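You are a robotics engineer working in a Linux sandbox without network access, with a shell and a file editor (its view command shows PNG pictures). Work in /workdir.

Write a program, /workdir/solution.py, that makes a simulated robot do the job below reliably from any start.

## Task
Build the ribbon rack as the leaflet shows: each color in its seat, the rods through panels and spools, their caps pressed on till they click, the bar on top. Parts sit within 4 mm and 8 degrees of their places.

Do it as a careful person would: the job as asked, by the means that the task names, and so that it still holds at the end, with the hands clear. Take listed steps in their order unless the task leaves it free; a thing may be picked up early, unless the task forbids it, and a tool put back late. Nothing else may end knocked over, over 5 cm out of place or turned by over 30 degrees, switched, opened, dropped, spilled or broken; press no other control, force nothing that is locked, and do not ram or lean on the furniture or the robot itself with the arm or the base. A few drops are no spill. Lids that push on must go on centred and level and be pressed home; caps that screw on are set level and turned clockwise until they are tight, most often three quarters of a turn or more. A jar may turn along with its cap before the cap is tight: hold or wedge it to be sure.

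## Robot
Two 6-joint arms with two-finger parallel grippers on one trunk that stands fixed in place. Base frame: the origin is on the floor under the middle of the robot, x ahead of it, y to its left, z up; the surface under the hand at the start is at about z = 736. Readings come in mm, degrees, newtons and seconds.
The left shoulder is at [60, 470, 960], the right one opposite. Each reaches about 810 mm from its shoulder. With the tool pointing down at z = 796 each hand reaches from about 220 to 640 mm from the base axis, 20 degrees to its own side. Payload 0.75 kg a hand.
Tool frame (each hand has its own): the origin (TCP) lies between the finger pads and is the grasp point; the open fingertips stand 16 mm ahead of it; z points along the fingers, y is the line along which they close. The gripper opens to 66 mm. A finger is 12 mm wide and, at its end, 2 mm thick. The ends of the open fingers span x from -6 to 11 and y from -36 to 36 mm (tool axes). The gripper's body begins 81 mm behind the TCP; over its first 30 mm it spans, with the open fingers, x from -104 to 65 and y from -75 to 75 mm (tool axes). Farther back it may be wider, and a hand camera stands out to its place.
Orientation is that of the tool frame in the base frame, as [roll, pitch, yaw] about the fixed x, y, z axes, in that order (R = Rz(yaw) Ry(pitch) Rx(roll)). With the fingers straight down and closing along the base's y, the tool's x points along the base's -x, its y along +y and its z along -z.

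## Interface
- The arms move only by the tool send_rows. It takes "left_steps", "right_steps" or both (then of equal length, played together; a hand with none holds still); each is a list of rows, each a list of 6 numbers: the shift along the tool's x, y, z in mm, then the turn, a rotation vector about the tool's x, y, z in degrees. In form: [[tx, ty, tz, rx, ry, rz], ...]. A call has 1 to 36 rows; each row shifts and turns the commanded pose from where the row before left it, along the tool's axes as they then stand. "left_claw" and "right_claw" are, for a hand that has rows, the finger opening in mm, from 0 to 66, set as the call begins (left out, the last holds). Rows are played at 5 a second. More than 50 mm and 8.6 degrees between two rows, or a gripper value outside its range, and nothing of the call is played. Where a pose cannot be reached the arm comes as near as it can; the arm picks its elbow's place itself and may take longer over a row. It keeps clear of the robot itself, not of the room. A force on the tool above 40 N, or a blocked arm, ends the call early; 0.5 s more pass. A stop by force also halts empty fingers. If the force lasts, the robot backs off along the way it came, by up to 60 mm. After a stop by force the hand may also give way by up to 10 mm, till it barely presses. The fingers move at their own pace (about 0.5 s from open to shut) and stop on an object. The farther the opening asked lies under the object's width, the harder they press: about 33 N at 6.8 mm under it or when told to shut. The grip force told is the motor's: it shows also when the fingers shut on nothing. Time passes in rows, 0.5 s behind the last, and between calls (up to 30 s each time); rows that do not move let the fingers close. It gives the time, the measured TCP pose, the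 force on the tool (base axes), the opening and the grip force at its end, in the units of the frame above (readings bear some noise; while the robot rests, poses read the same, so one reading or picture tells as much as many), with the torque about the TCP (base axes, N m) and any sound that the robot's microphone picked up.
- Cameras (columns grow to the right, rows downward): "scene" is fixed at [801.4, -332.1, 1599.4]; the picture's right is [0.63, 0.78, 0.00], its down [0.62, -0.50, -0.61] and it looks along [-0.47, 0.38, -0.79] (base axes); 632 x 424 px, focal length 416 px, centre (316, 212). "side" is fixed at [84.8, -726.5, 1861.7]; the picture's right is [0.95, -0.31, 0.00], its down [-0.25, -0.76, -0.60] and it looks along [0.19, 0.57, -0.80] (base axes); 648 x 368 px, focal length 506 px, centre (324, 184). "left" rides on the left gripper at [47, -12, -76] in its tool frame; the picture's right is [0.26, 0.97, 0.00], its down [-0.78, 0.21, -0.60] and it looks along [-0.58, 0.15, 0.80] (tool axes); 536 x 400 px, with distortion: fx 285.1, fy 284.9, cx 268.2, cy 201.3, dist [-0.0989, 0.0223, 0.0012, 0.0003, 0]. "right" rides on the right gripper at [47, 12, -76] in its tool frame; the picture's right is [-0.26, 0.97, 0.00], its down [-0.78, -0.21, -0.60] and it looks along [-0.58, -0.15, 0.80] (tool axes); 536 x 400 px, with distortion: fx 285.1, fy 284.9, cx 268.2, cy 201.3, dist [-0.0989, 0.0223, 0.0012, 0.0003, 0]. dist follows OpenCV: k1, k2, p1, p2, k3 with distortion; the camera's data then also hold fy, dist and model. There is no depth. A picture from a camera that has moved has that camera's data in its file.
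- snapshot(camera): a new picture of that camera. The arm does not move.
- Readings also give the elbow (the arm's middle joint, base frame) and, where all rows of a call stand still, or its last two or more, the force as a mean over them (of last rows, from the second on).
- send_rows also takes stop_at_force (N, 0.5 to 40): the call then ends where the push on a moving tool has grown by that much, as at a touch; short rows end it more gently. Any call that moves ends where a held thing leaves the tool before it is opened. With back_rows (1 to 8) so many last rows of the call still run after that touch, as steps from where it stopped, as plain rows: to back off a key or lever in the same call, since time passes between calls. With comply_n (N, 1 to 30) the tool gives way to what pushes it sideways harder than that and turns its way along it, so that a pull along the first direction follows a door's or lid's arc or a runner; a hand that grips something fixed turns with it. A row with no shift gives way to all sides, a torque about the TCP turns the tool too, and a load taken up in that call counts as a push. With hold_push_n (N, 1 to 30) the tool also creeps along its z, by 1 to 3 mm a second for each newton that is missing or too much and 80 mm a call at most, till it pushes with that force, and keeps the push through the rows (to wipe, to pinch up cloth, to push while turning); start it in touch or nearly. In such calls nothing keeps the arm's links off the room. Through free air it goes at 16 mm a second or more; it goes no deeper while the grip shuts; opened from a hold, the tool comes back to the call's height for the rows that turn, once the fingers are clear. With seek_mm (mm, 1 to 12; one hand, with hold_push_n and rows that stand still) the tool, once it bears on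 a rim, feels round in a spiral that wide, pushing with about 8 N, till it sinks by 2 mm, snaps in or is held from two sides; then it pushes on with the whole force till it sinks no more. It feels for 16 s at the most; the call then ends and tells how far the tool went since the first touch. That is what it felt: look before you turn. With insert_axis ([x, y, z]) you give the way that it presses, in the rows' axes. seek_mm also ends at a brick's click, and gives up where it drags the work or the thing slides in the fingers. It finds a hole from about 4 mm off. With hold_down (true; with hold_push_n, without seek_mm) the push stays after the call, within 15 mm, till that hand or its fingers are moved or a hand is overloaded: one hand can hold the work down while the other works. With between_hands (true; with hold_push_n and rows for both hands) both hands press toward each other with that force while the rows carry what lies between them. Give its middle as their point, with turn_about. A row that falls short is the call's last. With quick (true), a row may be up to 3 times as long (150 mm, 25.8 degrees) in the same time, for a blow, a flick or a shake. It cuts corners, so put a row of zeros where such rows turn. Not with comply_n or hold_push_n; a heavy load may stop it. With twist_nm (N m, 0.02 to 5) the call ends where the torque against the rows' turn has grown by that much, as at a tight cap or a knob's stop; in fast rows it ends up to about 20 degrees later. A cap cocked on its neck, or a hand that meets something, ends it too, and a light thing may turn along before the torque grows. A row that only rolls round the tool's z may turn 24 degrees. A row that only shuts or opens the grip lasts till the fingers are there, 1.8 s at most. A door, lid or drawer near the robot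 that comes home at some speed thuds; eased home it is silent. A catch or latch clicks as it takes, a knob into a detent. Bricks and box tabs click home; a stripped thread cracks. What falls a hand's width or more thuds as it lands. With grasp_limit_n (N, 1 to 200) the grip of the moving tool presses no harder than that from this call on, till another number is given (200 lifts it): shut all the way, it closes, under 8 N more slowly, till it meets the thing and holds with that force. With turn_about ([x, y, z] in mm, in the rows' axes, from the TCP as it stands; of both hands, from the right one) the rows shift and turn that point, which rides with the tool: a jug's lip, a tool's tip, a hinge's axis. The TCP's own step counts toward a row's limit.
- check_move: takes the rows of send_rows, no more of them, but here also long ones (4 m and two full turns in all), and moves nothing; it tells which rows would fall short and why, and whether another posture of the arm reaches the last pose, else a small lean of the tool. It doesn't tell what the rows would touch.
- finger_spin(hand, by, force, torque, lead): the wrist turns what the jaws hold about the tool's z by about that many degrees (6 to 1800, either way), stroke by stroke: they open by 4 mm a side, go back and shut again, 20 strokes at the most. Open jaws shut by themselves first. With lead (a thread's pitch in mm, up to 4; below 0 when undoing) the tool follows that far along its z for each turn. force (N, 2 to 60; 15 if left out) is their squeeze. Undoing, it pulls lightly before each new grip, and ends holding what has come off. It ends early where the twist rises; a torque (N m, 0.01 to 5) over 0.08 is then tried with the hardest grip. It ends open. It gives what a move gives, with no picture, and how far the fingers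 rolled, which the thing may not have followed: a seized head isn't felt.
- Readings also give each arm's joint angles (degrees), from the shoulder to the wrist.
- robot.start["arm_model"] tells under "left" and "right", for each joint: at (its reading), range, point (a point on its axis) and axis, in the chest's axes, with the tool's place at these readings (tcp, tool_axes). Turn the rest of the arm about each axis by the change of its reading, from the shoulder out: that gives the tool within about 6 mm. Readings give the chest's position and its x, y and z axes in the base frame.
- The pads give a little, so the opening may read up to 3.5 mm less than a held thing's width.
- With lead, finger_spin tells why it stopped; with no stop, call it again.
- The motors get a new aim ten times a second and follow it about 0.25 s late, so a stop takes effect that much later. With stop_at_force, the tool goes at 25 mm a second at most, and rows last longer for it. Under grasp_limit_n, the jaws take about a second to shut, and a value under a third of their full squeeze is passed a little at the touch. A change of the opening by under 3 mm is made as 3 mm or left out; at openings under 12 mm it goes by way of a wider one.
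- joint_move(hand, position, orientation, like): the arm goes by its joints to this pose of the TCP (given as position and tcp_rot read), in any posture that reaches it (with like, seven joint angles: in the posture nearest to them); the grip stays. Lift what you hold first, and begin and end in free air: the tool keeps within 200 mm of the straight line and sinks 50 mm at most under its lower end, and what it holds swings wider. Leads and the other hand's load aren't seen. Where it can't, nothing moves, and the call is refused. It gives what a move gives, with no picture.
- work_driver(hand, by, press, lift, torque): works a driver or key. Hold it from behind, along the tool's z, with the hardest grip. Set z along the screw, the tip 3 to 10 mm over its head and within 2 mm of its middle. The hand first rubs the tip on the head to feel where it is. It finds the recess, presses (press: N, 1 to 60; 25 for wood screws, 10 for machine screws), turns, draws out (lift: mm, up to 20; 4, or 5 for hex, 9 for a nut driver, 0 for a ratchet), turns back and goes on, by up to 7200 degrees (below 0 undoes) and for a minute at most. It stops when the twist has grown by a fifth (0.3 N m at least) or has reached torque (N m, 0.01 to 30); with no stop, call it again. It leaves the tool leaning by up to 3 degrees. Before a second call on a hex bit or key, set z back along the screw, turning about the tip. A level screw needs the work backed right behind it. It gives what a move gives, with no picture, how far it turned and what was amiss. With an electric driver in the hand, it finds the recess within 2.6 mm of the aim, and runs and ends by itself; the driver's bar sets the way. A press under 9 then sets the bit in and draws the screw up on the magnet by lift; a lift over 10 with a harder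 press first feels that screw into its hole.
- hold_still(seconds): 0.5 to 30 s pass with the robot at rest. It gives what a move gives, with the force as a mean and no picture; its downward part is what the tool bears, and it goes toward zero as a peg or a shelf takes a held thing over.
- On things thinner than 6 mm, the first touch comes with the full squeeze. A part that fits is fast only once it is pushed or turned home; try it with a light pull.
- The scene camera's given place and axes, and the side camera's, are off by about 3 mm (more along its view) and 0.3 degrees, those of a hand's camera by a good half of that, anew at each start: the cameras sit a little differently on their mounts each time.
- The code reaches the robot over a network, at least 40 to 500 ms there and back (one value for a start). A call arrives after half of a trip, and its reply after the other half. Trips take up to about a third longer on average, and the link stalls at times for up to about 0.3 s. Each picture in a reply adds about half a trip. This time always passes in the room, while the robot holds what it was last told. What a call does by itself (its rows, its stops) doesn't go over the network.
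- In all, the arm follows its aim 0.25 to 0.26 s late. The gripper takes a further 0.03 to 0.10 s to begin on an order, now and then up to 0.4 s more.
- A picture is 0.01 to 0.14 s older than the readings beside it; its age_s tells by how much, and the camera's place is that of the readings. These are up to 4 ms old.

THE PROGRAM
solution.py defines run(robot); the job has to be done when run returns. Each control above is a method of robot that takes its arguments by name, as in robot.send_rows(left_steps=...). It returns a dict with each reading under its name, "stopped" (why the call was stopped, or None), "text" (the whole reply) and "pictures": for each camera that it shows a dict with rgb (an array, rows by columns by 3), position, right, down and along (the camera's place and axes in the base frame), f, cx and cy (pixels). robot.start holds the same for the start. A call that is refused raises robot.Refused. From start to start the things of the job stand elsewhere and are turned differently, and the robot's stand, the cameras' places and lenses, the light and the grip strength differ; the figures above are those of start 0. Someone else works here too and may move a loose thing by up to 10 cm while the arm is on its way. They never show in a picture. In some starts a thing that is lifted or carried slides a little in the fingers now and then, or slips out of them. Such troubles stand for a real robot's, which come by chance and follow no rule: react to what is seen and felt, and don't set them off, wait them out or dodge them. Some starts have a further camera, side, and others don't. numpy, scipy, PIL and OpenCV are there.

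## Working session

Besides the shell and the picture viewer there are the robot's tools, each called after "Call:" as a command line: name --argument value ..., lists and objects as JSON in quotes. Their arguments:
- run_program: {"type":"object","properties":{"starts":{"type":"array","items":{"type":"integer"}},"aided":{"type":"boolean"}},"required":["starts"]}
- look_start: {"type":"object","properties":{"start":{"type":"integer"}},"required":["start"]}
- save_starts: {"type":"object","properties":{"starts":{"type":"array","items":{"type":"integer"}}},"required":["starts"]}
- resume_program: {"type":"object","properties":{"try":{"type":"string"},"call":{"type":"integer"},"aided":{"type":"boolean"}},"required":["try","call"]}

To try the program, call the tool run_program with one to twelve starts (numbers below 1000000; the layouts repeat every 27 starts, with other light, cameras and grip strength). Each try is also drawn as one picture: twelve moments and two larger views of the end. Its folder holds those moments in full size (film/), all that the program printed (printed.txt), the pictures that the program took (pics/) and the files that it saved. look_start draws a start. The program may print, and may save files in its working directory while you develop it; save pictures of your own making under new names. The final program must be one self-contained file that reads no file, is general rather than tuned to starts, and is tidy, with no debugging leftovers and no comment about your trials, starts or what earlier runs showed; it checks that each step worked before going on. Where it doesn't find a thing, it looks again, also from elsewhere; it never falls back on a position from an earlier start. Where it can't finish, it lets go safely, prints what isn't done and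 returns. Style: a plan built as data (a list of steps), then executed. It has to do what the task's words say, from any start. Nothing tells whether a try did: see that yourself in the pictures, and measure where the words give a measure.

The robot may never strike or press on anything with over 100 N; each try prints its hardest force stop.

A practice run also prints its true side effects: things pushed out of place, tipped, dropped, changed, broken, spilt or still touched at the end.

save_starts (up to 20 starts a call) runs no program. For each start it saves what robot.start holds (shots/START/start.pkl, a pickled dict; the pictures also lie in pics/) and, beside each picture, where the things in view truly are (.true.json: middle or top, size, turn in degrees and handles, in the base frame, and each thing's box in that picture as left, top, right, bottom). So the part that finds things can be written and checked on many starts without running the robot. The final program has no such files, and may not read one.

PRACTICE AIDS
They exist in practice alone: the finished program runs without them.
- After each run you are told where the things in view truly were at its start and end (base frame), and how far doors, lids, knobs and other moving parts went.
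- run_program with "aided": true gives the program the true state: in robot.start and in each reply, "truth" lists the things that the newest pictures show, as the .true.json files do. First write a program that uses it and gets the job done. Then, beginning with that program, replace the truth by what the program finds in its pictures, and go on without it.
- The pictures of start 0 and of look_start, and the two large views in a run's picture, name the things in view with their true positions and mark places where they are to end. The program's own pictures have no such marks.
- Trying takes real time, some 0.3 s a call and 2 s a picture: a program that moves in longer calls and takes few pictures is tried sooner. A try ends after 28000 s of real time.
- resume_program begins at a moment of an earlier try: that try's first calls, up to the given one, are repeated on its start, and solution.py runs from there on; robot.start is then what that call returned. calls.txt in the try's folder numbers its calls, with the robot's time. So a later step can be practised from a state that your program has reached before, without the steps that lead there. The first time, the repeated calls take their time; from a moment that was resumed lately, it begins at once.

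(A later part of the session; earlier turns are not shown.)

```bash
cd /workdir/dev; cat src/40_kin.py src/50_world.py src/70_drive.py
```

```text
# ---------------------------------------------------------------------------------------------------
# Kinematics

SIDE = dict(left=-1, right=1)
SHOULDER = dict(left=np.array([60, 470, 960.0]), right=np.array([60, -470, 960.0]))
LINKS = ((0, 0, 0), (0, 0, 0), (59.55, 0, 300), (0, 0, 200), (0, 0, 100), (0, 0, 199.75))
MASSES = ((1, 0.8, (20, 0, 200)), (2, 0.32, (0, 0, 100)), (3, 0.41, (0, 0, 50)), (4, 0.12, (0, 0, 45)),
          (5, 0.55, (-5, 0, -95)))  # link, kg, middle


def link_frames(hand, joints):
    """The frames of the six links (the last is the tool's) and the joints' axes, in the base frame."""
    pose, frames, axes = shift(*SHOULDER[hand]), [], []
    for link, axis, angle in zip(LINKS, (SIDE[hand] * Z, Y, Y, SIDE[hand] * Z, Y, SIDE[hand] * Z), joints):
        pose = pose @ shift(*link) @ turn(axis, angle)
        frames.append(pose)
        axes.append(pose[:3, :3] @ axis)
    return np.array(frames), np.array(axes)


def tool_pose(hand, joints):
    return link_frames(hand, joints)[0][-1]


def joint_twists(hand, joints):
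    """The motion in the base frame that a small turn of each joint makes, one column a joint."""
    frames, axes = link_frames(hand, joints)
    return np.c_[np.cross(frames[:, :3, 3], axes), axes].T


def gravity_torques(hand, joints):
    """What the arm's own weight does to each joint, in N m."""
    frames, axes = link_frames(hand, joints)
    torques = np.zeros(6)
    for link, mass, middle in MASSES:
        levers = apply(frames[link], middle) - frames[:link + 1, :3, 3]
        torques[:link + 1] += np.sum(axes[:link + 1] * np.cross(levers, -9.81e-3 * mass * Z), 1)
    return torques


def joints_for(hand, poses):
    """Joint angles for one tool pose or a stack of them. Out of reach, the elbow comes out stretched."""
    wrist = poses[..., :3, 3] - LINKS[5][2] * poses[..., :3, 2] - SHOULDER[hand]
    swing, out = np.arctan2(wrist[..., 1], wrist[..., 0]), np.hypot(wrist[..., 0], wrist[..., 1])
    upper, fore, crank = np.linalg.norm(LINKS[2]), LINKS[3][2] + LINKS[4][2], np.arctan2(LINKS[2][0], LINKS[2][2])
    bend = np.arccos(np.clip((np.sum(wrist ** 2, -1) - upper ** 2 - fore ** 2) / (2 * upper * fore), -1, 1))
    lift = np.arctan2(out, wrist[..., 2]) - np.arctan2(fore * np.sin(bend), upper + fore * np.cos(bend))
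    forearm = Rotation.from_euler("ZY", np.stack([swing, lift + bend], -1).reshape(-1, 2)).as_matrix()
    rest = np.swapaxes(forearm.reshape(poses[..., :3, :3].shape), -1, -2) @ poses[..., :3, :3]
    return np.stack([SIDE[hand] * swing, lift - crank, bend + crank,
                     SIDE[hand] * np.arctan2(rest[..., 1, 2], rest[..., 0, 2]),
                     np.arccos(np.clip(rest[..., 2, 2], -1, 1)),
                     SIDE[hand] * np.arctan2(rest[..., 2, 1], -rest[..., 2, 0])], -1)


# ---------------------------------------------------------------------------------------------------
# What is known about the room

def play(mm, degrees):
    """Spreads of a pose along and about its three axes, each given as one number or as three."""
    return np.r_[np.ones(3) * mm, np.ones(3) * DEG * degrees]


CAMERAS = ("left", "right", "scene", "side")
TABLE_HEIGHT = 740.0
ARM_ERROR = np.array([1.3, 1.3, 1.3, 3.5, 3, 3.5, 0.15, 0.2]) * DEG  # joints' zeros; sag per N m of two joints
SEATED = play(0.4, 0.6)
HAND_SLACK, HAND_RATTLE = play(1.2, 0.35), play(0.35, 0.12)


class World:
    """A tree of frames with one Kalman filter over all of them and over the errors of both arms."""

    def __init__(self):
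        names = ["table", *HANDS, *(f"{camera} camera" for camera in CAMERAS), *SHAPES]
        self.slot = {name: np.arange(6) + 6 * number for number, name in enumerate(names)}
        self.arm_slot = {hand: np.arange(8) + 6 * len(names) + 8 * number for number, hand in enumerate(HANDS)}
        self.covariance = np.diag(np.r_[np.zeros(6 * len(names)), ARM_ERROR, ARM_ERROR] ** 2)
        self.arm_error = {hand: np.zeros(8) for hand in HANDS}
        self.parent, self.local, self.joints, self.opening = {}, {}, {}, {}
        self.put("table", None, shift(z=TABLE_HEIGHT), play((0, 0, 10), 0))
        for hand in HANDS:
            self.put(hand, None, np.eye(4), HAND_SLACK)

    def copy(self):
        return copy.deepcopy(self)

    def become(self, other):
        vars(self).update(vars(other.copy()))

    def put(self, name, parent, local, spread):
        """Places a frame anew, forgetting what was known about it."""
        self.parent[name], self.local[name] = parent, local
        self.covariance[self.slot[name]] = self.covariance[:, self.slot[name]] = 0
        self.loosen(name, spread)

    def forget(self, name):
        self.parent.pop(name, None)

    def loosen(self, name, spread, about=np.eye(4)):
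        """Allows for a motion of that spread, in the axes of a pose that is given in the frame."""
        root = adjoint(about) * spread
        self.covariance[np.ix_(self.slot[name], self.slot[name])] += root @ root.T

    def lineage(self, name):
        """The frame and those that carry it; empty if its place is not known."""
        line = []
        while name in self.parent:
            line.append(name)
            name = self.parent[name]
        return line if name is None else []

    def things(self, within=None):
        """The things whose place is known, or those of them that a frame carries (itself included)."""
        return [name for name in SHAPES if (within or name) in self.lineage(name)]

    def shape(self, name):
        return finger_shape(round(self.opening[name], 1)) if name in HANDS else SHAPES[name]

    def _error_terms(self, hand, joints):
        return np.c_[np.eye(6), np.diag(gravity_torques(hand, joints))[:, 1:3]]

    def true_joints(self, hand, readings):
        return readings + self._error_terms(hand, readings) @ self.arm_error[hand]

    def readings_for(self, hand, pose):
        """The joint readings at which the tool truly has that pose."""
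        true = joints_for(hand, pose @ inverse(self.local[hand]))
        readings = true.copy()
        for _ in range(2):
            readings += true - self.true_joints(hand, readings)
        return readings

    def pose(self, name, seen_from=None):
        pose = np.eye(4)
        for frame in self.lineage(name):
            pose = self.local[frame] @ pose
            if frame in HANDS:
                pose = tool_pose(frame, self.true_joints(frame, self.joints[frame])) @ pose
        return inverse(self.pose(seen_from)) @ pose if seen_from else pose

    def slopes(self, name):
        """How the frame moves in the base frame with each of the filter's unknowns."""
        slopes = np.zeros((6, len(self.covariance)))
        for frame in self.lineage(name):
            slopes[:, self.slot[frame]] = adjoint(self.pose(frame))
            if frame in HANDS:
                twists = joint_twists(frame, self.true_joints(frame, self.joints[frame]))
                slopes[:, self.arm_slot[frame]] = twists @ self._error_terms(frame, self.joints[frame])
        return slopes

    def _relative_slopes(self, name, other):
        return adjoint(inverse(self.pose(name))) @ (self.slopes(name) - self.slopes(other))

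    def doubt(self, name, other):
        """The spread in mm of a frame's place as seen from another."""
        slopes = self._relative_slopes(name, other)[:3]
        return np.sqrt(np.trace(slopes @ self.covariance @ slopes.T))

    def _redefine(self, name, rows):
        change = np.eye(len(self.covariance))
        change[self.slot[name]] = rows
        self.covariance = change @ self.covariance @ change.T

    def hand_over(self, name, parent, symmetry=np.eye(4)):
        """From now on the thing moves with that parent. Its frame may be turned by one of its symmetries."""
        self._redefine(name, adjoint(inverse(symmetry)) @ self._relative_slopes(name, parent))
        self.local[name] = self.pose(name, parent) @ symmetry
        self.parent[name] = parent

    def read_arm(self, hand, joints, opening):
        """Takes new readings. The farther the arm went, the less of the hand's known slack still holds."""
        way = np.linalg.norm(joints - self.joints.get(hand, joints))
        self.joints[hand], self.opening[hand] = joints, opening
        if way > 0.25 * DEG:
            kept = np.exp(-way / (60 * DEG))
            self._redefine(hand, kept * np.eye(len(self.covariance))[self.slot[hand]])
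            self.local[hand] = from_step(kept * step_between(np.eye(4), self.local[hand]))
            self.loosen(hand, np.sqrt((1 - kept ** 2) * HAND_SLACK ** 2 + HAND_RATTLE ** 2))

    def correct(self, step):
        for name in self.local:
            self.local[name] = self.local[name] @ from_step(step[self.slot[name]])
        for hand in HANDS:
            self.arm_error[hand] = self.arm_error[hand] + step[self.arm_slot[hand]]

    def modes(self, slopes):
        """Independent changes of the unknowns, each of one spread, that span what those slopes can show."""
        values, vectors = np.linalg.eigh(slopes @ self.covariance @ slopes.T)
        shown = values > 1e-5
        return self.covariance @ slopes.T @ vectors[:, shown] / np.sqrt(values[shown])

    def learn(self, modes, information):
        eye = np.eye(len(information))
        self.covariance = self.covariance - modes @ (eye - np.linalg.inv(eye + information)) @ modes.T

    def tie(self, name, other, pose, spread):
        """Takes in that the frame has that pose in the other one, to within that spread."""
        slopes = self._relative_slopes(name, other) / spread[:, None]
        modes = self.modes(slopes)
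        pull = slopes @ modes
        miss = step_between(self.pose(name, other), pose) / spread
        self.correct(modes @ np.linalg.solve(np.eye(modes.shape[1]) + pull.T @ pull, pull.T @ miss))
        self.learn(modes, pull.T @ pull)


# ---------------------------------------------------------------------------------------------------
# Driving the soft joints

GIVE = np.array([0.25, 0.22, 0.25, 1.4, 0.55, 5.0]) * DEG  # per N m
SAG = np.array([0, 0.16, 0.14, 1.4, 0.85, 0]) * DEG  # per N m of the arm's own weight
FRICTION = np.array([0.25, 0.35, 0.55, 0.2, 0.17, 0.4]) * DEG  # lead that a joint needs to move
FRICTION_BY_LOAD = np.array([0, 0.06, 0, 0, 0, 0]) * DEG
LEAST_TURN = np.array([0.02, 0.02, 0.03, 0.05, 0.05, 0.08]) * DEG
ROW_SHIFT, ROW_TURN, MOST_ROWS = 48.0, 8.3 * DEG, 36


class Drive:
    """Turns wanted joint readings into rows, and learns by how much a command has to lead each joint."""

    def __init__(self, hand, joints):
        self.hand = hand
        self.leads = np.c_[np.zeros(6), FRICTION]  # per joint: a lead to one side, and one to the side it moves to
        self.covariance = np.tile(np.eye(2) * (0.2 * DEG) ** 2, (6, 1, 1))
        self.way, self.aim = np.zeros(6), joints
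        self.command, self.exact = self._command_for(joints), False

    def _command_for(self, joints, torques=0.0):
        weight = gravity_torques(self.hand, joints)
        friction = self.leads[:, 1] + FRICTION_BY_LOAD * np.abs(weight)
        return tool_pose(self.hand, joints - SAG * weight + self.leads[:, 0] + self.way * friction + GIVE * torques)

    def lose_track(self, joints):
        """The robot has set the commanded pose itself, so it can only be guessed."""
        self.way = np.zeros(6)
        self.command, self.exact = self._command_for(joints), False

    def rows(self, start, path, torques=0.0):
        rows, self.aim = [], start
        self.way = 0.6 * np.sign(self.way)
        for number, joints in enumerate(path):
            if number == 0:
                ahead = path[min(2, len(path) - 1)] - start
                self.way = np.where(np.abs(ahead) > LEAST_TURN, 0.75 * np.sign(ahead), self.way)
                rows += self._rows_to(self._command_for(start, torques))
            moving = np.abs(joints - self.aim) > LEAST_TURN
            self.way = np.where(moving, np.sign(joints - self.aim), self.way)
            self.aim = np.where(moving | (self.way == np.sign(joints - self.aim)), joints, self.aim)
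            rows += self._rows_to(self._command_for(self.aim, torques))
        return rows

    def _rows_to(self, pose):
        distance, angle = gap_between(self.command, pose)
        rows = []
        for left in range(int(max(distance / ROW_SHIFT, angle / ROW_TURN)) + 1, 0, -1):
            step = step_between(self.command, pose) / left
            self.command = self.command @ from_step(step)
            rows.append(np.r_[step[:3], step[3:] / DEG].tolist())
        return rows

    def learn(self, start, reached):
        """After a move through free air: corrects the leads by how far each driven joint fell short."""
        drift = min(1, 0.04 + np.linalg.norm(reached - start) / (40 * DEG))
        self.covariance += np.diag([0.15 * DEG, 0.06 * DEG]) ** 2 * drift
        for joint in np.flatnonzero(np.abs(self.way) == 1):
            slopes = np.array([1, self.way[joint]])
            spread = self.covariance[joint] @ slopes
            gain = spread / (slopes @ spread + (0.06 * DEG) ** 2)
            self.leads[joint] += gain * np.clip(self.aim[joint] - reached[joint], -0.6 * DEG, 0.6 * DEG)
            self.covariance[joint] -= np.outer(gain, spread)


def paced(hand, waypoints, pace):
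    """Joint angles along the waypoints, about pace mm apart, and closer together toward both ends."""
    poses = [tool_pose(hand, joints) for joints in waypoints]
    gaps = np.array([gap_between(a, b) for a, b in zip(poses, poses[1:])])
    marks = np.r_[0, np.cumsum(np.maximum(gaps[:, 0], 260 * gaps[:, 1]) / pace + 1e-9)]
    count = int(marks[-1] + min(2.5, marks[-1])) + 1
    strides = np.minimum(np.minimum(np.arange(1, count + 1) / 2, np.arange(count, 0, -1) ** 1.5 / 8), 1)
    at = np.cumsum(strides) * marks[-1] / strides.sum()
    return np.stack([np.interp(at, marks, angles) for angles in np.transpose(waypoints)], 1)
```

```bash
cd /workdir/dev; cat src/72_reach.py src/75_body.py src/80_moves.py
```

```text
# ---------------------------------------------------------------------------------------------------
# What a hand can reach, and how

JOINT_RANGE = np.array([[-120, -60, 22, -165, 9, -166], [120, 66, 170, 165, 120, 166]]) * DEG
EASY_MARGIN = np.array([10, 8, 28, 40, 26, 25]) * DEG
PLATFORM = Shape([box((-200, 185), (-620, 620), (865, 915), "bulk")])
HAND_BULK = Shape([box((-14, 16), (-35, 35), (-20, 16), "bulk"), box((-32, 33), (-55, 55), (-72, -20), "bulk"),
                   box((-104, 65), (-75, 75), (-135, -72), "bulk"), box((-45, 40), (-40, 40), (-240, -135), "bulk")])
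FOREARM_BULK = Shape([box((-40, 40), (-40, 40), (-40, 300), "bulk")])


def hand_balls(opening):
    """Spheres (x, y, z, radius) round the gripper, in the tool's axes; roomier away from the fingertips."""
    finger = [(0, 0.5, 16, 0), (9, 0.5, 16, 0), (-2, 5, 3, 4), (9, 5, 3, 4), (-5, 10, -12, 7), (8, 10, -12, 7),
              (-11, 13, -27, 11), (12, 13, -27, 11), (-21, 15, -42, 14), (21, 15, -42, 14), (0, 18, -60, 26)]
    return np.array([(x, side * (opening / 2 + y), z, radius) for x, y, z, radius in finger for side in (-1, 1)]
                    + [(x, y, -85, 22) for x in (-10, 12) for y in (-62, -31, 0, 31, 62)]
                    + [(-12, 0, -120, 45), (-5, 0, -160, 48), (0, 0, -200, 55), (-78, 0, -108, 46), (50, 0, -82, 28)])


def part_balls(shape, pose):
    """Points (as spheres without radius) that fill the box round a shape."""
    axes = [np.linspace(low, high, 2 + int((high - low) / 22)) for low, high in zip(shape.corners.min(0),
                                                                                    shape.corners.max(0))]
    return np.insert(apply(pose, list(itertools.product(*axes))), 3, 0, axis=1)


def clearance(tools, balls, obstacles, floor):
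    """For each tool pose, how far (40 mm at most) its spheres stay from the table and from (shape, pose) things."""
    middles = balls[:, :3] @ tools[:, :3, :3].transpose(0, 2, 1) + tools[:, None, :3, 3]
    radii = np.broadcast_to(balls[:, 3], middles.shape[:2])
    gaps = np.minimum(middles[..., 2] - floor - radii, 40)
    for shape, pose in obstacles:
        local = apply(inverse(pose), middles)
        outside = np.maximum(0, np.maximum(shape.corners.min(0) - local, local - shape.corners.max(0)))
        rough = np.linalg.norm(outside, axis=-1)
        near = rough - radii < gaps
        if near.any():
            exact = np.min([(local[near] @ solid.normals.T - solid.offsets).max(1) for solid in shape.solids], 0)
            exact = np.where(rough[near] > 0, np.maximum(exact, rough[near]), exact)
            gaps[near] = np.minimum(gaps[near], exact - radii[near])
    return gaps.min(1)


def strain(hand, tools):
    """A cost for coming near the joints' limits, a stretched elbow or a straight wrist; infinite beyond."""
    joints = joints_for(hand, tools)
    margin = np.minimum(joints - JOINT_RANGE[0], JOINT_RANGE[1] - joints) / EASY_MARGIN
    return np.where(margin.min(-1) < 0, np.inf, 4 * np.sum(np.maximum(0, 1 - margin) ** 2, -1)
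                    + 0.06 * joints[..., 5] ** 2 + 0.1 * joints[..., 3] ** 2)


def grips(points, leans, best_lean, depth, across=0):
    """Tool poses on a part, each with its cost. The fingertips reach by depth past one of the points.

    The fingers close along y, turned about z by across. A positive lean lowers the camera's side.
    """
    choices = list(itertools.product(points, leans))
    return (np.array([shift(*point[:3]) @ turn(Z, across * DEG) @ turn(Y, np.pi - lean * DEG) @ shift(-3, 0, depth - 16)
                      for point, lean in choices]),
            np.array([point[3] + ((lean - best_lean) / 35) ** 2 for point, lean in choices]))


SPINS = [turn(X, angle * DEG) for angle in range(0, 360, 6)]
ENDS = [np.eye(4), turn(Z, np.pi)]
Handling = collections.namedtuple("Handling", "width opening symmetries grips grip_costs")
HANDLING = dict(
    spool=Handling(45, 64, np.array([spin @ end for spin in SPINS for end in ENDS]),
                   *grips([(0, 0, 0, 0)], range(-54, 49, 6), -10, 8)),
    panel=Handling(10, 34, np.array(ENDS), *grips([(0, 0, 54, 0)], range(-54, 49, 6), 0, 12, across=90)),
    rod=Handling(22, 42, np.array(SPINS), *grips([(-10, 0, 0, 0)], range(18, 55, 4), 34, 7)),
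    cap=Handling(21.6, 44, np.array(SPINS), *grips([(1.5, 0, 0, 0)], range(18, 55, 4), 34, 7, across=180)),
    bar=Handling(12, 36, np.array(ENDS), *grips([(x, 0, 11, (x / 40) ** 2) for x in (-30, 0, 30)],
                                                range(-54, 49, 6), 10, 6)))


def free_play(name, spread):
    """The spread without the turn about a round part's own axis, which neither shows nor matters."""
    return spread * (1, 1, 1, kind_of(name) not in ("spool", "rod", "cap"), 1, 1)


class Body:
    """The robot's arms and cameras, and the world that their readings keep up to date."""

    def __init__(self, robot):
        self.robot, self.world = robot, World()
        self.cameras = [camera for camera in CAMERAS if camera in robot.start["pictures"]]
        self._read(robot.start)
        self.drives = {hand: Drive(hand, self.world.joints[hand]) for hand in HANDS}
        for camera in self.cameras:
            sight = Sight(camera, Picture(robot.start["pictures"][camera]))
            if camera in HANDS:
                mount = inverse(self.world.pose(camera)) @ sight.picture.told_pose
                self.world.put(sight.frame, camera, mount, play((1.8, 1.8, 2.6), 0.2))
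                sight.fit(self.world, [camera])
            else:
                self.world.put(sight.frame, None, sight.picture.told_pose, play((3, 3, 6), 0.35))

    def _read(self, reply):
        self.reply = reply
        for hand in HANDS:
            pose = shift(*reply[f"{hand}_position"])
            pose[:3, :3] = Rotation.from_euler("xyz", reply[f"{hand}_tcp_rot"], degrees=True).as_matrix()
            joints = np.delete(reply[f"{hand}_joint angles"], 2) * DEG
            slopes = (adjoint(inverse(pose)) @ joint_twists(hand, joints))[:3]
            joints += np.linalg.pinv(slopes) @ step_between(tool_pose(hand, joints), pose)[:3]
            self.world.read_arm(hand, joints, reply[f"{hand}_gripper_width"])

    def snapshot(self, camera):
        return Sight(camera, Picture(self.robot.snapshot(camera=camera)["pictures"][camera]))

    def follow(self, hand, waypoints, pace, claw=None, touching=False, torques=0.0):
        """Moves through joint readings. Returns why the robot stopped early, if it did."""
        drive, start = self.drives[hand], self.world.joints[hand]
        rows = drive.rows(start, paced(hand, [start, *waypoints], pace), torques)
        grip = {} if claw is None else {f"{hand}_claw": float(claw)}
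        for first in range(0, len(rows), MOST_ROWS):
            self._read(self.robot.send_rows(**{f"{hand}_steps": rows[first:first + MOST_ROWS]}, **grip))
            if self.reply["stopped"] or "out of reach" in self.reply["text"]:
                drive.lose_track(self.world.joints[hand])
                return self.reply["stopped"] or "out of reach"
        if not touching:
            drive.learn(start, self.world.joints[hand])
        return None

    def regain_track(self, hand):
        """In free air: sets the commanded pose to a known one, from which rows can be reckoned."""
        drive = self.drives[hand]
        if not drive.exact:
            angles = Rotation.from_matrix(drive.command[:3, :3]).as_euler("xyz", degrees=True)
            with contextlib.suppress(self.robot.Refused):
                self._read(self.robot.joint_move(hand=hand, position=drive.command[:3, 3].tolist(),
                                                 orientation=angles.tolist(), like=self.reply[f"{hand}_joint angles"]))
                drive.exact = True


# ---------------------------------------------------------------------------------------------------
# Moving and looking

FAST, STEADY, SLOW = 32.0, 12.0, 4.0  # mm a row
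JOINT_SCATTER = np.array([0.04, 0.07, 0.1, 0.08, 0.08, 0.15]) * DEG  # how truly a joint makes a small turn
LOOKOUTS = [(300, 440, 1060, 0), (330, 200, 1040, 0), (400, 330, 1040, -35), (380, 400, 1040, 35),
            (420, 120, 1040, -10), (290, 300, 1020, 15), (470, 380, 1050, -15)]  # x, y outward, z, turn outward
CONVINCING = dict(base=0.46, tray=0.25, stand=0.34, cradle=0.3, bar=0.36)


def lookout(hand, number):
    x, y, z, yaw = LOOKOUTS[number]
    return shift(x, -SIDE[hand] * y, z) @ turn(Z, -SIDE[hand] * yaw * DEG) @ turn(Y, np.pi)


def other(hand):
    return HANDS[hand == "left"]


class Mover(Body):
    """Brings hands, and what they hold, to where they are wanted, by sight."""

    def room(self, hand, tools, balls, without=()):
        """How far spheres that ride on the tool stay from everything else, for each tool pose."""
        world = self.world
        obstacles = [(SHAPES[name], world.pose(name)) for name in world.things()
                     if not {hand, *without} & set(world.lineage(name))] + [(PLATFORM, np.eye(4))]
        if other(hand) not in without:
            obstacles += [(HAND_BULK, world.pose(other(hand))),
                          (FOREARM_BULK, link_frames(other(hand), world.joints[other(hand)])[0][2])]
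        return clearance(tools, balls, obstacles, world.pose("table")[2, 3])

    def _line(self, hand, start, goal):
        step = step_between(start, goal)
        count = 1 + int(np.linalg.norm(step[:3]) / 10)
        return [np.clip(self.world.readings_for(hand, start @ from_step(step * share)),
                        JOINT_RANGE[0] - 4 * DEG, JOINT_RANGE[1] + 4 * DEG) for share in np.arange(1, count + 1) / count]

    def slide(self, hand, goal, pace=STEADY, **how):
        """Moves the tool along a straight line."""
        stop = self.follow(hand, self._line(hand, self.world.pose(hand), goal), pace, **how)
        if stop:
            raise Trouble(f"the {hand} hand was stopped: {stop}")

    def travel(self, hand, goal, claw=None):
        """Swings the tool to a pose in free air, as high as it takes to pass over everything."""
        world, start = self.world, self.world.pose(hand)
        load = world.things(hand)
        balls = np.vstack([hand_balls(max(claw or 0, world.opening[hand]))]
                          + [part_balls(SHAPES[name], world.pose(name, hand)) for name in load])
        routes = []
        for height in world.pose("table")[2, 3] + np.arange(80 if load else 130, 330, 25):
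            up, over = (shift(z=max(0, height - pose[2, 3])) @ pose for pose in (start, goal))
            rise, fall = self._line(hand, start, up), self._line(hand, over, over) + self._line(hand, over, goal)
            swing = list(np.linspace(rise[-1], fall[0], 24))
            tools = np.array([tool_pose(hand, world.true_joints(hand, joints)) for joints in swing])
            routes.append((self.room(hand, tools, balls).min(), rise + swing + fall))
            if routes[-1][0] > 22:
                break
        self.regain_track(hand)
        stop = self.follow(hand, max(routes, key=lambda route: route[0])[1], FAST, claw)
        for name in load:
            world.loosen(name, free_play(name, play(1, 1.5)))
        if stop:
            raise Trouble(f"the {hand} hand was stopped: {stop}")

    def park(self, hand):
        if gap_between(self.world.pose(hand), lookout(hand, 0))[0] > 50:
            self.travel(hand, lookout(hand, 0), claw=66)

    def set_claw(self, hand, opening):
        self._read(self.robot.send_rows(**{f"{hand}_steps": [[0.0] * 6] * 4, f"{hand}_claw": float(opening)}))
        if self.reply["stopped"]:
            self.drives[hand].lose_track(self.world.joints[hand])

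    def look(self, camera, focus=None):
        """Takes a picture and corrects the world by it: first what the hand holds, then the focus, then the rest."""
        sight, world = self.snapshot(camera), self.world
        held = world.things(camera)
        for name in held:
            world.loosen(name, free_play(name, play(0.4, 0.6)))
        holder = [name for name in world.lineage(focus) if name in SHAPES][-1:]
        first = [name for name in world.things(*holder) if name not in held]
        for group in (held, first, [name for name in world.things() if name not in held + first]):
            sight.fit(world, group)
        return sight

    def miss(self, name, reference, goal, about):
        return step_between(self.world.pose(name, reference) @ about, goal @ about)

    def nudge(self, hand, name, miss, tolerance, about, **how):
        """Makes good a small miss with those joints that do it most surely."""
        world = self.world
        slopes = adjoint(inverse(world.pose(name) @ about)) @ joint_twists(hand, world.joints[hand]) / tolerance[:, None]
        scatter, choices = np.sum(slopes ** 2, 0) * JOINT_SCATTER ** 2, []
        for used in itertools.product((0, 1), repeat=6):
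            part = slopes * used
            turns = np.linalg.solve(part.T @ part + np.diag(scatter / (1.2 * DEG) ** 2), part.T @ (miss / tolerance))
            left = np.sum((part @ turns - miss / tolerance) ** 2) + scatter @ (used + (turns / (1.2 * DEG)) ** 2)
            choices.append((left if any(used) else np.inf, turns))
        self.follow(hand, [world.joints[hand] + min(choices, key=lambda choice: choice[0])[1]], SLOW, **how)

    def align(self, hand, name, reference, goal, tolerance, about=np.eye(4), tries=12):
        """Brings the hand, or the thing in it, to a pose in the reference's frame. True once a picture agrees."""
        world, looked = self.world, False
        tolerance = np.where(free_play(name, tolerance) > 0, tolerance, 5 * DEG)
        for attempt in range(tries):
            miss = self.miss(name, reference, goal, about)
            if not looked and (np.all(np.abs(miss) < tolerance) or attempt % 4 == 1):
                self.look(hand, reference)
                miss, looked = self.miss(name, reference, goal, about), True
            if np.all(np.abs(miss) < tolerance):
                return True
            if np.linalg.norm(miss[:3]) > 6:
                self.slide(hand, world.pose(reference) @ goal @ world.pose(hand, name))
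            else:
                self.nudge(hand, name, miss, tolerance, about)
            looked = False
        return False

    def search(self, names):
        """Finds things on the table, looking from one lookout after the other."""
        world = self.world
        for number, leniency in itertools.product(range(len(LOOKOUTS)), [1.0]):
            for hand in HANDS:
                self.travel(hand, lookout(hand, number), claw=66)
            sights = [self.snapshot(camera) for camera in reversed(self.cameras)]
            for sight in sights:
                sight.fit(world, world.things())
            for name in (name for name in names if not world.lineage(name)):
                guesses = [(*guess, sight) for sight in sights
                           for guess in sight.guesses(world, name, PACKING[name], np.eye(4))]
                quality, guess, source = max(guesses, key=lambda guess: guess[0], default=(0, None, None))
                note("search", name, number, np.round(sorted(g[0] for g in guesses)[::-1][:6], 2), source and source.frame)
                if quality > leniency * CONVINCING[kind_of(name)]:
                    world.become(guess)
                    for sight in sights:
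                        if sight is not source and sight.frame.split()[0] not in HANDS:
                            sight.fit(world, world.things(name))
            if all(world.lineage(name) for name in names) and number >= 2:
                return
        raise Trouble("cannot find the " + ", ".join(name for name in names if not world.lineage(name)))
```

```bash
cd /workdir/dev; cat src/85_skills.py wrap.py mk.sh; ls /workdir /workdir/dev /workdir/runs 2>/dev/null | head -100
```

```text
# ---------------------------------------------------------------------------------------------------
# The steps of the job

Choice = collections.namedtuple("Choice", "cost hand grip symmetry seat")


class Builder(Mover):
    """Carries out the steps of the plan."""

    def _costs(self, hand, name, pose, offsets, opening):
        """For each symmetry and grip of a part at a pose: the cost of holding it there and at the offsets."""
        handling = HANDLING[kind_of(name)]
        tools = pose @ handling.symmetries[:, None] @ handling.grips
        lean = np.arccos(np.clip(-tools[..., 2, 2], -1, 1))
        passed = np.array([tools @ shift(z=-35), tools @ shift(z=-70)] + [shift(*offset) @ tools for offset in offsets])
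        costs = np.where(lean < 72 * DEG, (lean / (45 * DEG)) ** 2, np.inf)
        costs += strain(hand, tools) + 0.5 * strain(hand, passed).max(0)
        possible, balls = np.isfinite(costs), hand_balls(opening)
        if possible.any():
            poses = np.concatenate([tools[None], passed])[:, possible]
            room = self.room(hand, poses.reshape(-1, 4, 4), balls, (name, other(hand))).reshape(len(poses), -1).min(0)
            costs[possible] += np.where(room > 0.5, (np.maximum(0, 5 - room) / 2.5) ** 2, np.inf)
        return costs

    def choose(self, name, seat, offsets, hands=HANDS):
        """The best hand and grip for taking a part from where it is to its seat in the base."""
        handling, base, choices = HANDLING[kind_of(name)], self.world.pose("base"), []
        for hand in hands:
            taking = self._costs(hand, name, self.world.pose(name), [(0, 0, 50)], handling.opening)
            putting = self._costs(hand, name, base @ seat, np.array(offsets) @ base[:3, :3].T, handling.width + 10)
            costs = taking.min(0) + putting.min(0) + handling.grip_costs
            best = costs.argmin()
            choices.append(Choice(costs[best], hand, handling.grips[best], handling.symmetries[taking[:, best].argmin()],
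                                  seat @ handling.symmetries[putting[:, best].argmin()]))
        return min(choices, key=lambda choice: choice.cost)

    def grasp(self, hand, name, grip, symmetry):
        world, handling = self.world, HANDLING[kind_of(name)]
        world.hand_over(name, world.parent[name], symmetry)
        self.travel(hand, world.pose(name) @ grip @ shift(z=-70), claw=66)
        self.look(hand, name)
        self.slide(hand, world.pose(name) @ grip @ shift(z=-42), claw=handling.opening)
        self.look(hand, name)
        self.align(hand, hand, name, grip, play((1.2, 0.9, 1.2), 1.2), tries=7)
        self.set_claw(hand, 0)
        note("grasp", name, world.opening[hand], self.reply[f"{hand}_grip_force"])
        if not -5 < world.opening[hand] - handling.width < 3:
            raise Trouble(f"the {name} is not between the fingers")

    def take(self, name, seat, offsets, hands=HANDS):
        world, choice = self.world, self.choose(name, seat, offsets, hands)
        if np.isinf(choice.cost):
            raise Trouble(f"the {name} is out of reach")
        hand, holder = choice.hand, world.parent[name]
        self.park(other(hand))
        self.grasp(hand, name, choice.grip, choice.symmetry)
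        world.hand_over(name, hand)
        world.loosen(name, free_play(name, play(1.5, 2.5)))
        if holder != "table":
            world.loosen(holder, play((1.5, 1.5, 0), (0, 0, 1)))
        self.slide(hand, shift(z=45) @ world.pose(hand), SLOW * 1.5)
        self.look(hand, holder)
        note("in hand", step_between(inverse(choice.grip), world.local[name]) / play(1, 1))
        return hand, choice.seat

    def release(self, hand, name, parent):
        world = self.world
        world.hand_over(name, parent)
        world.loosen(name, free_play(name, play(1.2, 2)))
        self.set_claw(hand, HANDLING[kind_of(name)].width + 10)
        self.slide(hand, world.pose(hand) @ shift(z=-50))
        self.slide(hand, world.pose(hand) @ shift(z=-20), claw=66)
        world.loosen("base", play((0.7, 0.7, 0), (0, 0, 0.4)))
        return self.look(hand, name)

    def find_kit(self):
        self.search(["stand", "second tray", "base", "cradle", "first tray", "bar"])
        if self.world.pose("base")[1, 0] > 0:
            self.world.hand_over("base", "table", turn(Z, np.pi))

    def set_in(self, name, seat):
        """Lowers a part into its seat from above."""
        world = self.world
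        entry, tolerance = dict(spool=(13, play((0.7, 1.5, 1.5), 1.3)), panel=(TENON_LENGTH, play((0.45, 0.5, 1.5), 0.7)),
                                bar=(20, play((0.7, 0.4, 1.5), (1.5, 0.6, 0.3))))[kind_of(name)]
        hand, goal = self.take(name, seat, [(0, 0, 50)])
        about = inverse(goal) @ seat
        self.travel(hand, world.pose("base") @ shift(z=entry + 40) @ goal @ world.pose(hand, name))
        self.look(hand, "base")
        self.align(hand, name, "base", shift(z=entry + 32) @ goal, 2.5 * tolerance, about)
        self.align(hand, name, "base", shift(z=entry + 4) @ goal, tolerance, about)
        for height in np.linspace(entry, -1, 5):
            self.slide(hand, world.pose("base") @ shift(z=height) @ goal @ world.pose(hand, name), SLOW, touching=True)
            self.look(hand, "base")
            note("down", height, self.miss(name, "base", shift(z=height) @ goal, about) / play(1, 1))
        sight = self.release(hand, name, "base")
        note("seated", name, self.miss(name, "base", goal, about) / play(1, 1), sight.edge_match(world, [name]),
             sight.colour_match(world, [name]))


def spool_steps(side, order, colours):
    return [("set_in", f"{colour} spool", shift((colours.index(colour) - 2) * SEAT_PITCH, side * ROW_Y, PLATE_TOP + 23))
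            for colour in order]


PLAN = [("find_kit",),
        *spool_steps(1, ("purple", "teal", "black", "pink", "brown"), ("purple", "pink", "teal", "brown", "black")),
        *spool_steps(-1, ("orange", "green", "blue", "red", "yellow"), ("red", "orange", "yellow", "green", "blue")),
        ("set_in", "first panel", shift(-PANEL_X, 0, PLATE_TOP)),
        ("set_in", "second panel", shift(PANEL_X, 0, PLATE_TOP))]


def run(robot):
    builder = Builder(robot)
    for action, *details in PLAN:
        getattr(builder, action)(*details)


# ======================= development wrapper =======================
import pickle, time, os, json, traceback, zlib
np.set_printoptions(precision=2, suppress=True, linewidth=220)
class _Proxy:
    def __init__(s, robot): s.r = robot; s.n = 0; s.start = robot.start; s.Refused = robot.Refused; s.truth = robot.start.get('truth')
    def __getattr__(s, k):
        f = getattr(s.r, k)
        def g(**a):
            s.n += 1; out = f(**a)
            if out.get('truth'): s.truth = out['truth']
            if k == 'snapshot': s.pic = out['pictures'][a['camera']]
            else:
                extra = {x: out[x] for x in out if 'sound' in x or 'heard' in x}
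                if out['stopped'] or extra or 'reach' in out['text']: note('REPLY', out['stopped'], extra, [l for l in out['text'].split('\n') if not l.startswith(('left_', 'right_', 'chest', 't:', 'truth'))])
            return out
        return g
_LOG = open('log.txt', 'w'); _P = [None]; _T0 = time.time()
def note(*a):
    f = lambda x: ('%.2f' % x) if isinstance(x, (float, np.floating)) else '(' + ' '.join(map(f, x)) + ')' if isinstance(x, tuple) else str(x)
    print('[%d]' % (_P[0].n if _P[0] else 0), *map(f, a), file=_LOG, flush=True)
_snap = Body.snapshot
def _snapshot(self, camera):
    s = _snap(self, camera); os.makedirs('looks', exist_ok=True)
    d = dict(self.robot.pic); d['rgb'] = cv2.imencode('.png', np.asarray(d['rgb']))[1]
    open('looks/%04d.pkl' % self.robot.n, 'wb').write(zlib.compress(pickle.dumps((camera, d, vars(self.world), self.robot.truth)), 1))
    return s
Body.snapshot = _snapshot
_follow = Body.follow
def _f(self, hand, waypoints, pace, *a, **k):
    q0 = self.world.joints[hand]; r = _follow(self, hand, waypoints, pace, *a, **k); q = self.world.joints[hand]
    note('  mv', hand[0], self.world.pose(hand)[:3, 3].round(1), 'dq', (waypoints[-1] - q0) / DEG, 'short', (waypoints[-1] - q) / DEG, 'F', self.reply[hand + '_ft_force'], 'w', self.world.opening[hand])
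    return r
Body.follow = _f
_align = Mover.align
def _a(self, hand, name, reference, goal, tolerance, about=np.eye(4), **k):
    n = self.robot.n; r = _align(self, hand, name, reference, goal, tolerance, about, **k)
    note(' align', name, r, 'calls', self.robot.n - n, self.miss(name, reference, goal, about) / play(1, 1)); return r
Mover.align = _a
def run(robot):
    P = _P[0] = _Proxy(robot); first = 0
    if RESUME:
        first, P.n, w, d, rest = pickle.load(open(RESUME, 'rb'))
        b = Builder.__new__(Builder); vars(b).update(rest); b.robot = P; b.world = World(); vars(b.world).update(w); b.drives = {}
        for h in HANDS: b.drives[h] = Drive.__new__(Drive); vars(b.drives[h]).update(d[h])
        b._read(robot.start)
    else: b = Builder(P)
    try:
        for i, (action, *details) in enumerate(PLAN):
            if i < first or i in SKIP: continue
            pickle.dump((i, P.n, vars(b.world), {h: vars(b.drives[h]) for h in HANDS}, {k: v for k, v in vars(b).items() if k not in ('robot', 'world', 'drives', 'reply')}), open('ck%02d.pkl' % i, 'wb'))
            if i > LAST: break
            note('STEP', i, action, details[:1], 'real %.0f' % (time.time() - _T0), 't', b.reply['t'])
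            getattr(b, action)(*details)
        else:
            pickle.dump((i + 1, P.n, vars(b.world), {h: vars(b.drives[h]) for h in HANDS}, {k: v for k, v in vars(b).items() if k not in ('robot', 'world', 'drives', 'reply')}), open('ck%02d.pkl' % (i + 1), 'wb'))
    except Exception:
        note(traceback.format_exc()); print('step', i, traceback.format_exc()[-300:])
    note('END real %.0f' % (time.time() - _T0))
#!/bin/bash
# mk.sh LAST [RESUME] [SKIP]
cd /workdir/dev; (cat src/*.py wrap.py; echo "LAST=${1:-99}; RESUME='${2:+/workdir/runs/$2}'; SKIP=[${3}]") > ../solution.py; python -m py_compile ../solution.py
[ -n "$2" ] && python -c "import pickle;print('call',pickle.load(open('/workdir/runs/$2','rb'))[1])"; true
/workdir:
__pycache__
dev
pics
runs
shots
solution.py
start0
v

/workdir/dev:
armfit.py
ba.py
ba_state.pkl
cams82.pkl
dims.json
fing.json
fing.py
kin.py
kp.py
kp2.py
lib.py
lk.py
meas0.py
mk.sh
pm.py
src
t_col.py
t_find.py
t_find2.py
t_p2.py
t_plan.py
t_v.py
t_v2.py
util.py
wrap.py
x1.py
x2.py
x3.py
x4.py
x_common.py

/workdir/runs:
003_start0
007_start28
008_start82
009_start82
010_start27
011_start27
012_start0
012_start22
012_start28
013_start23
```

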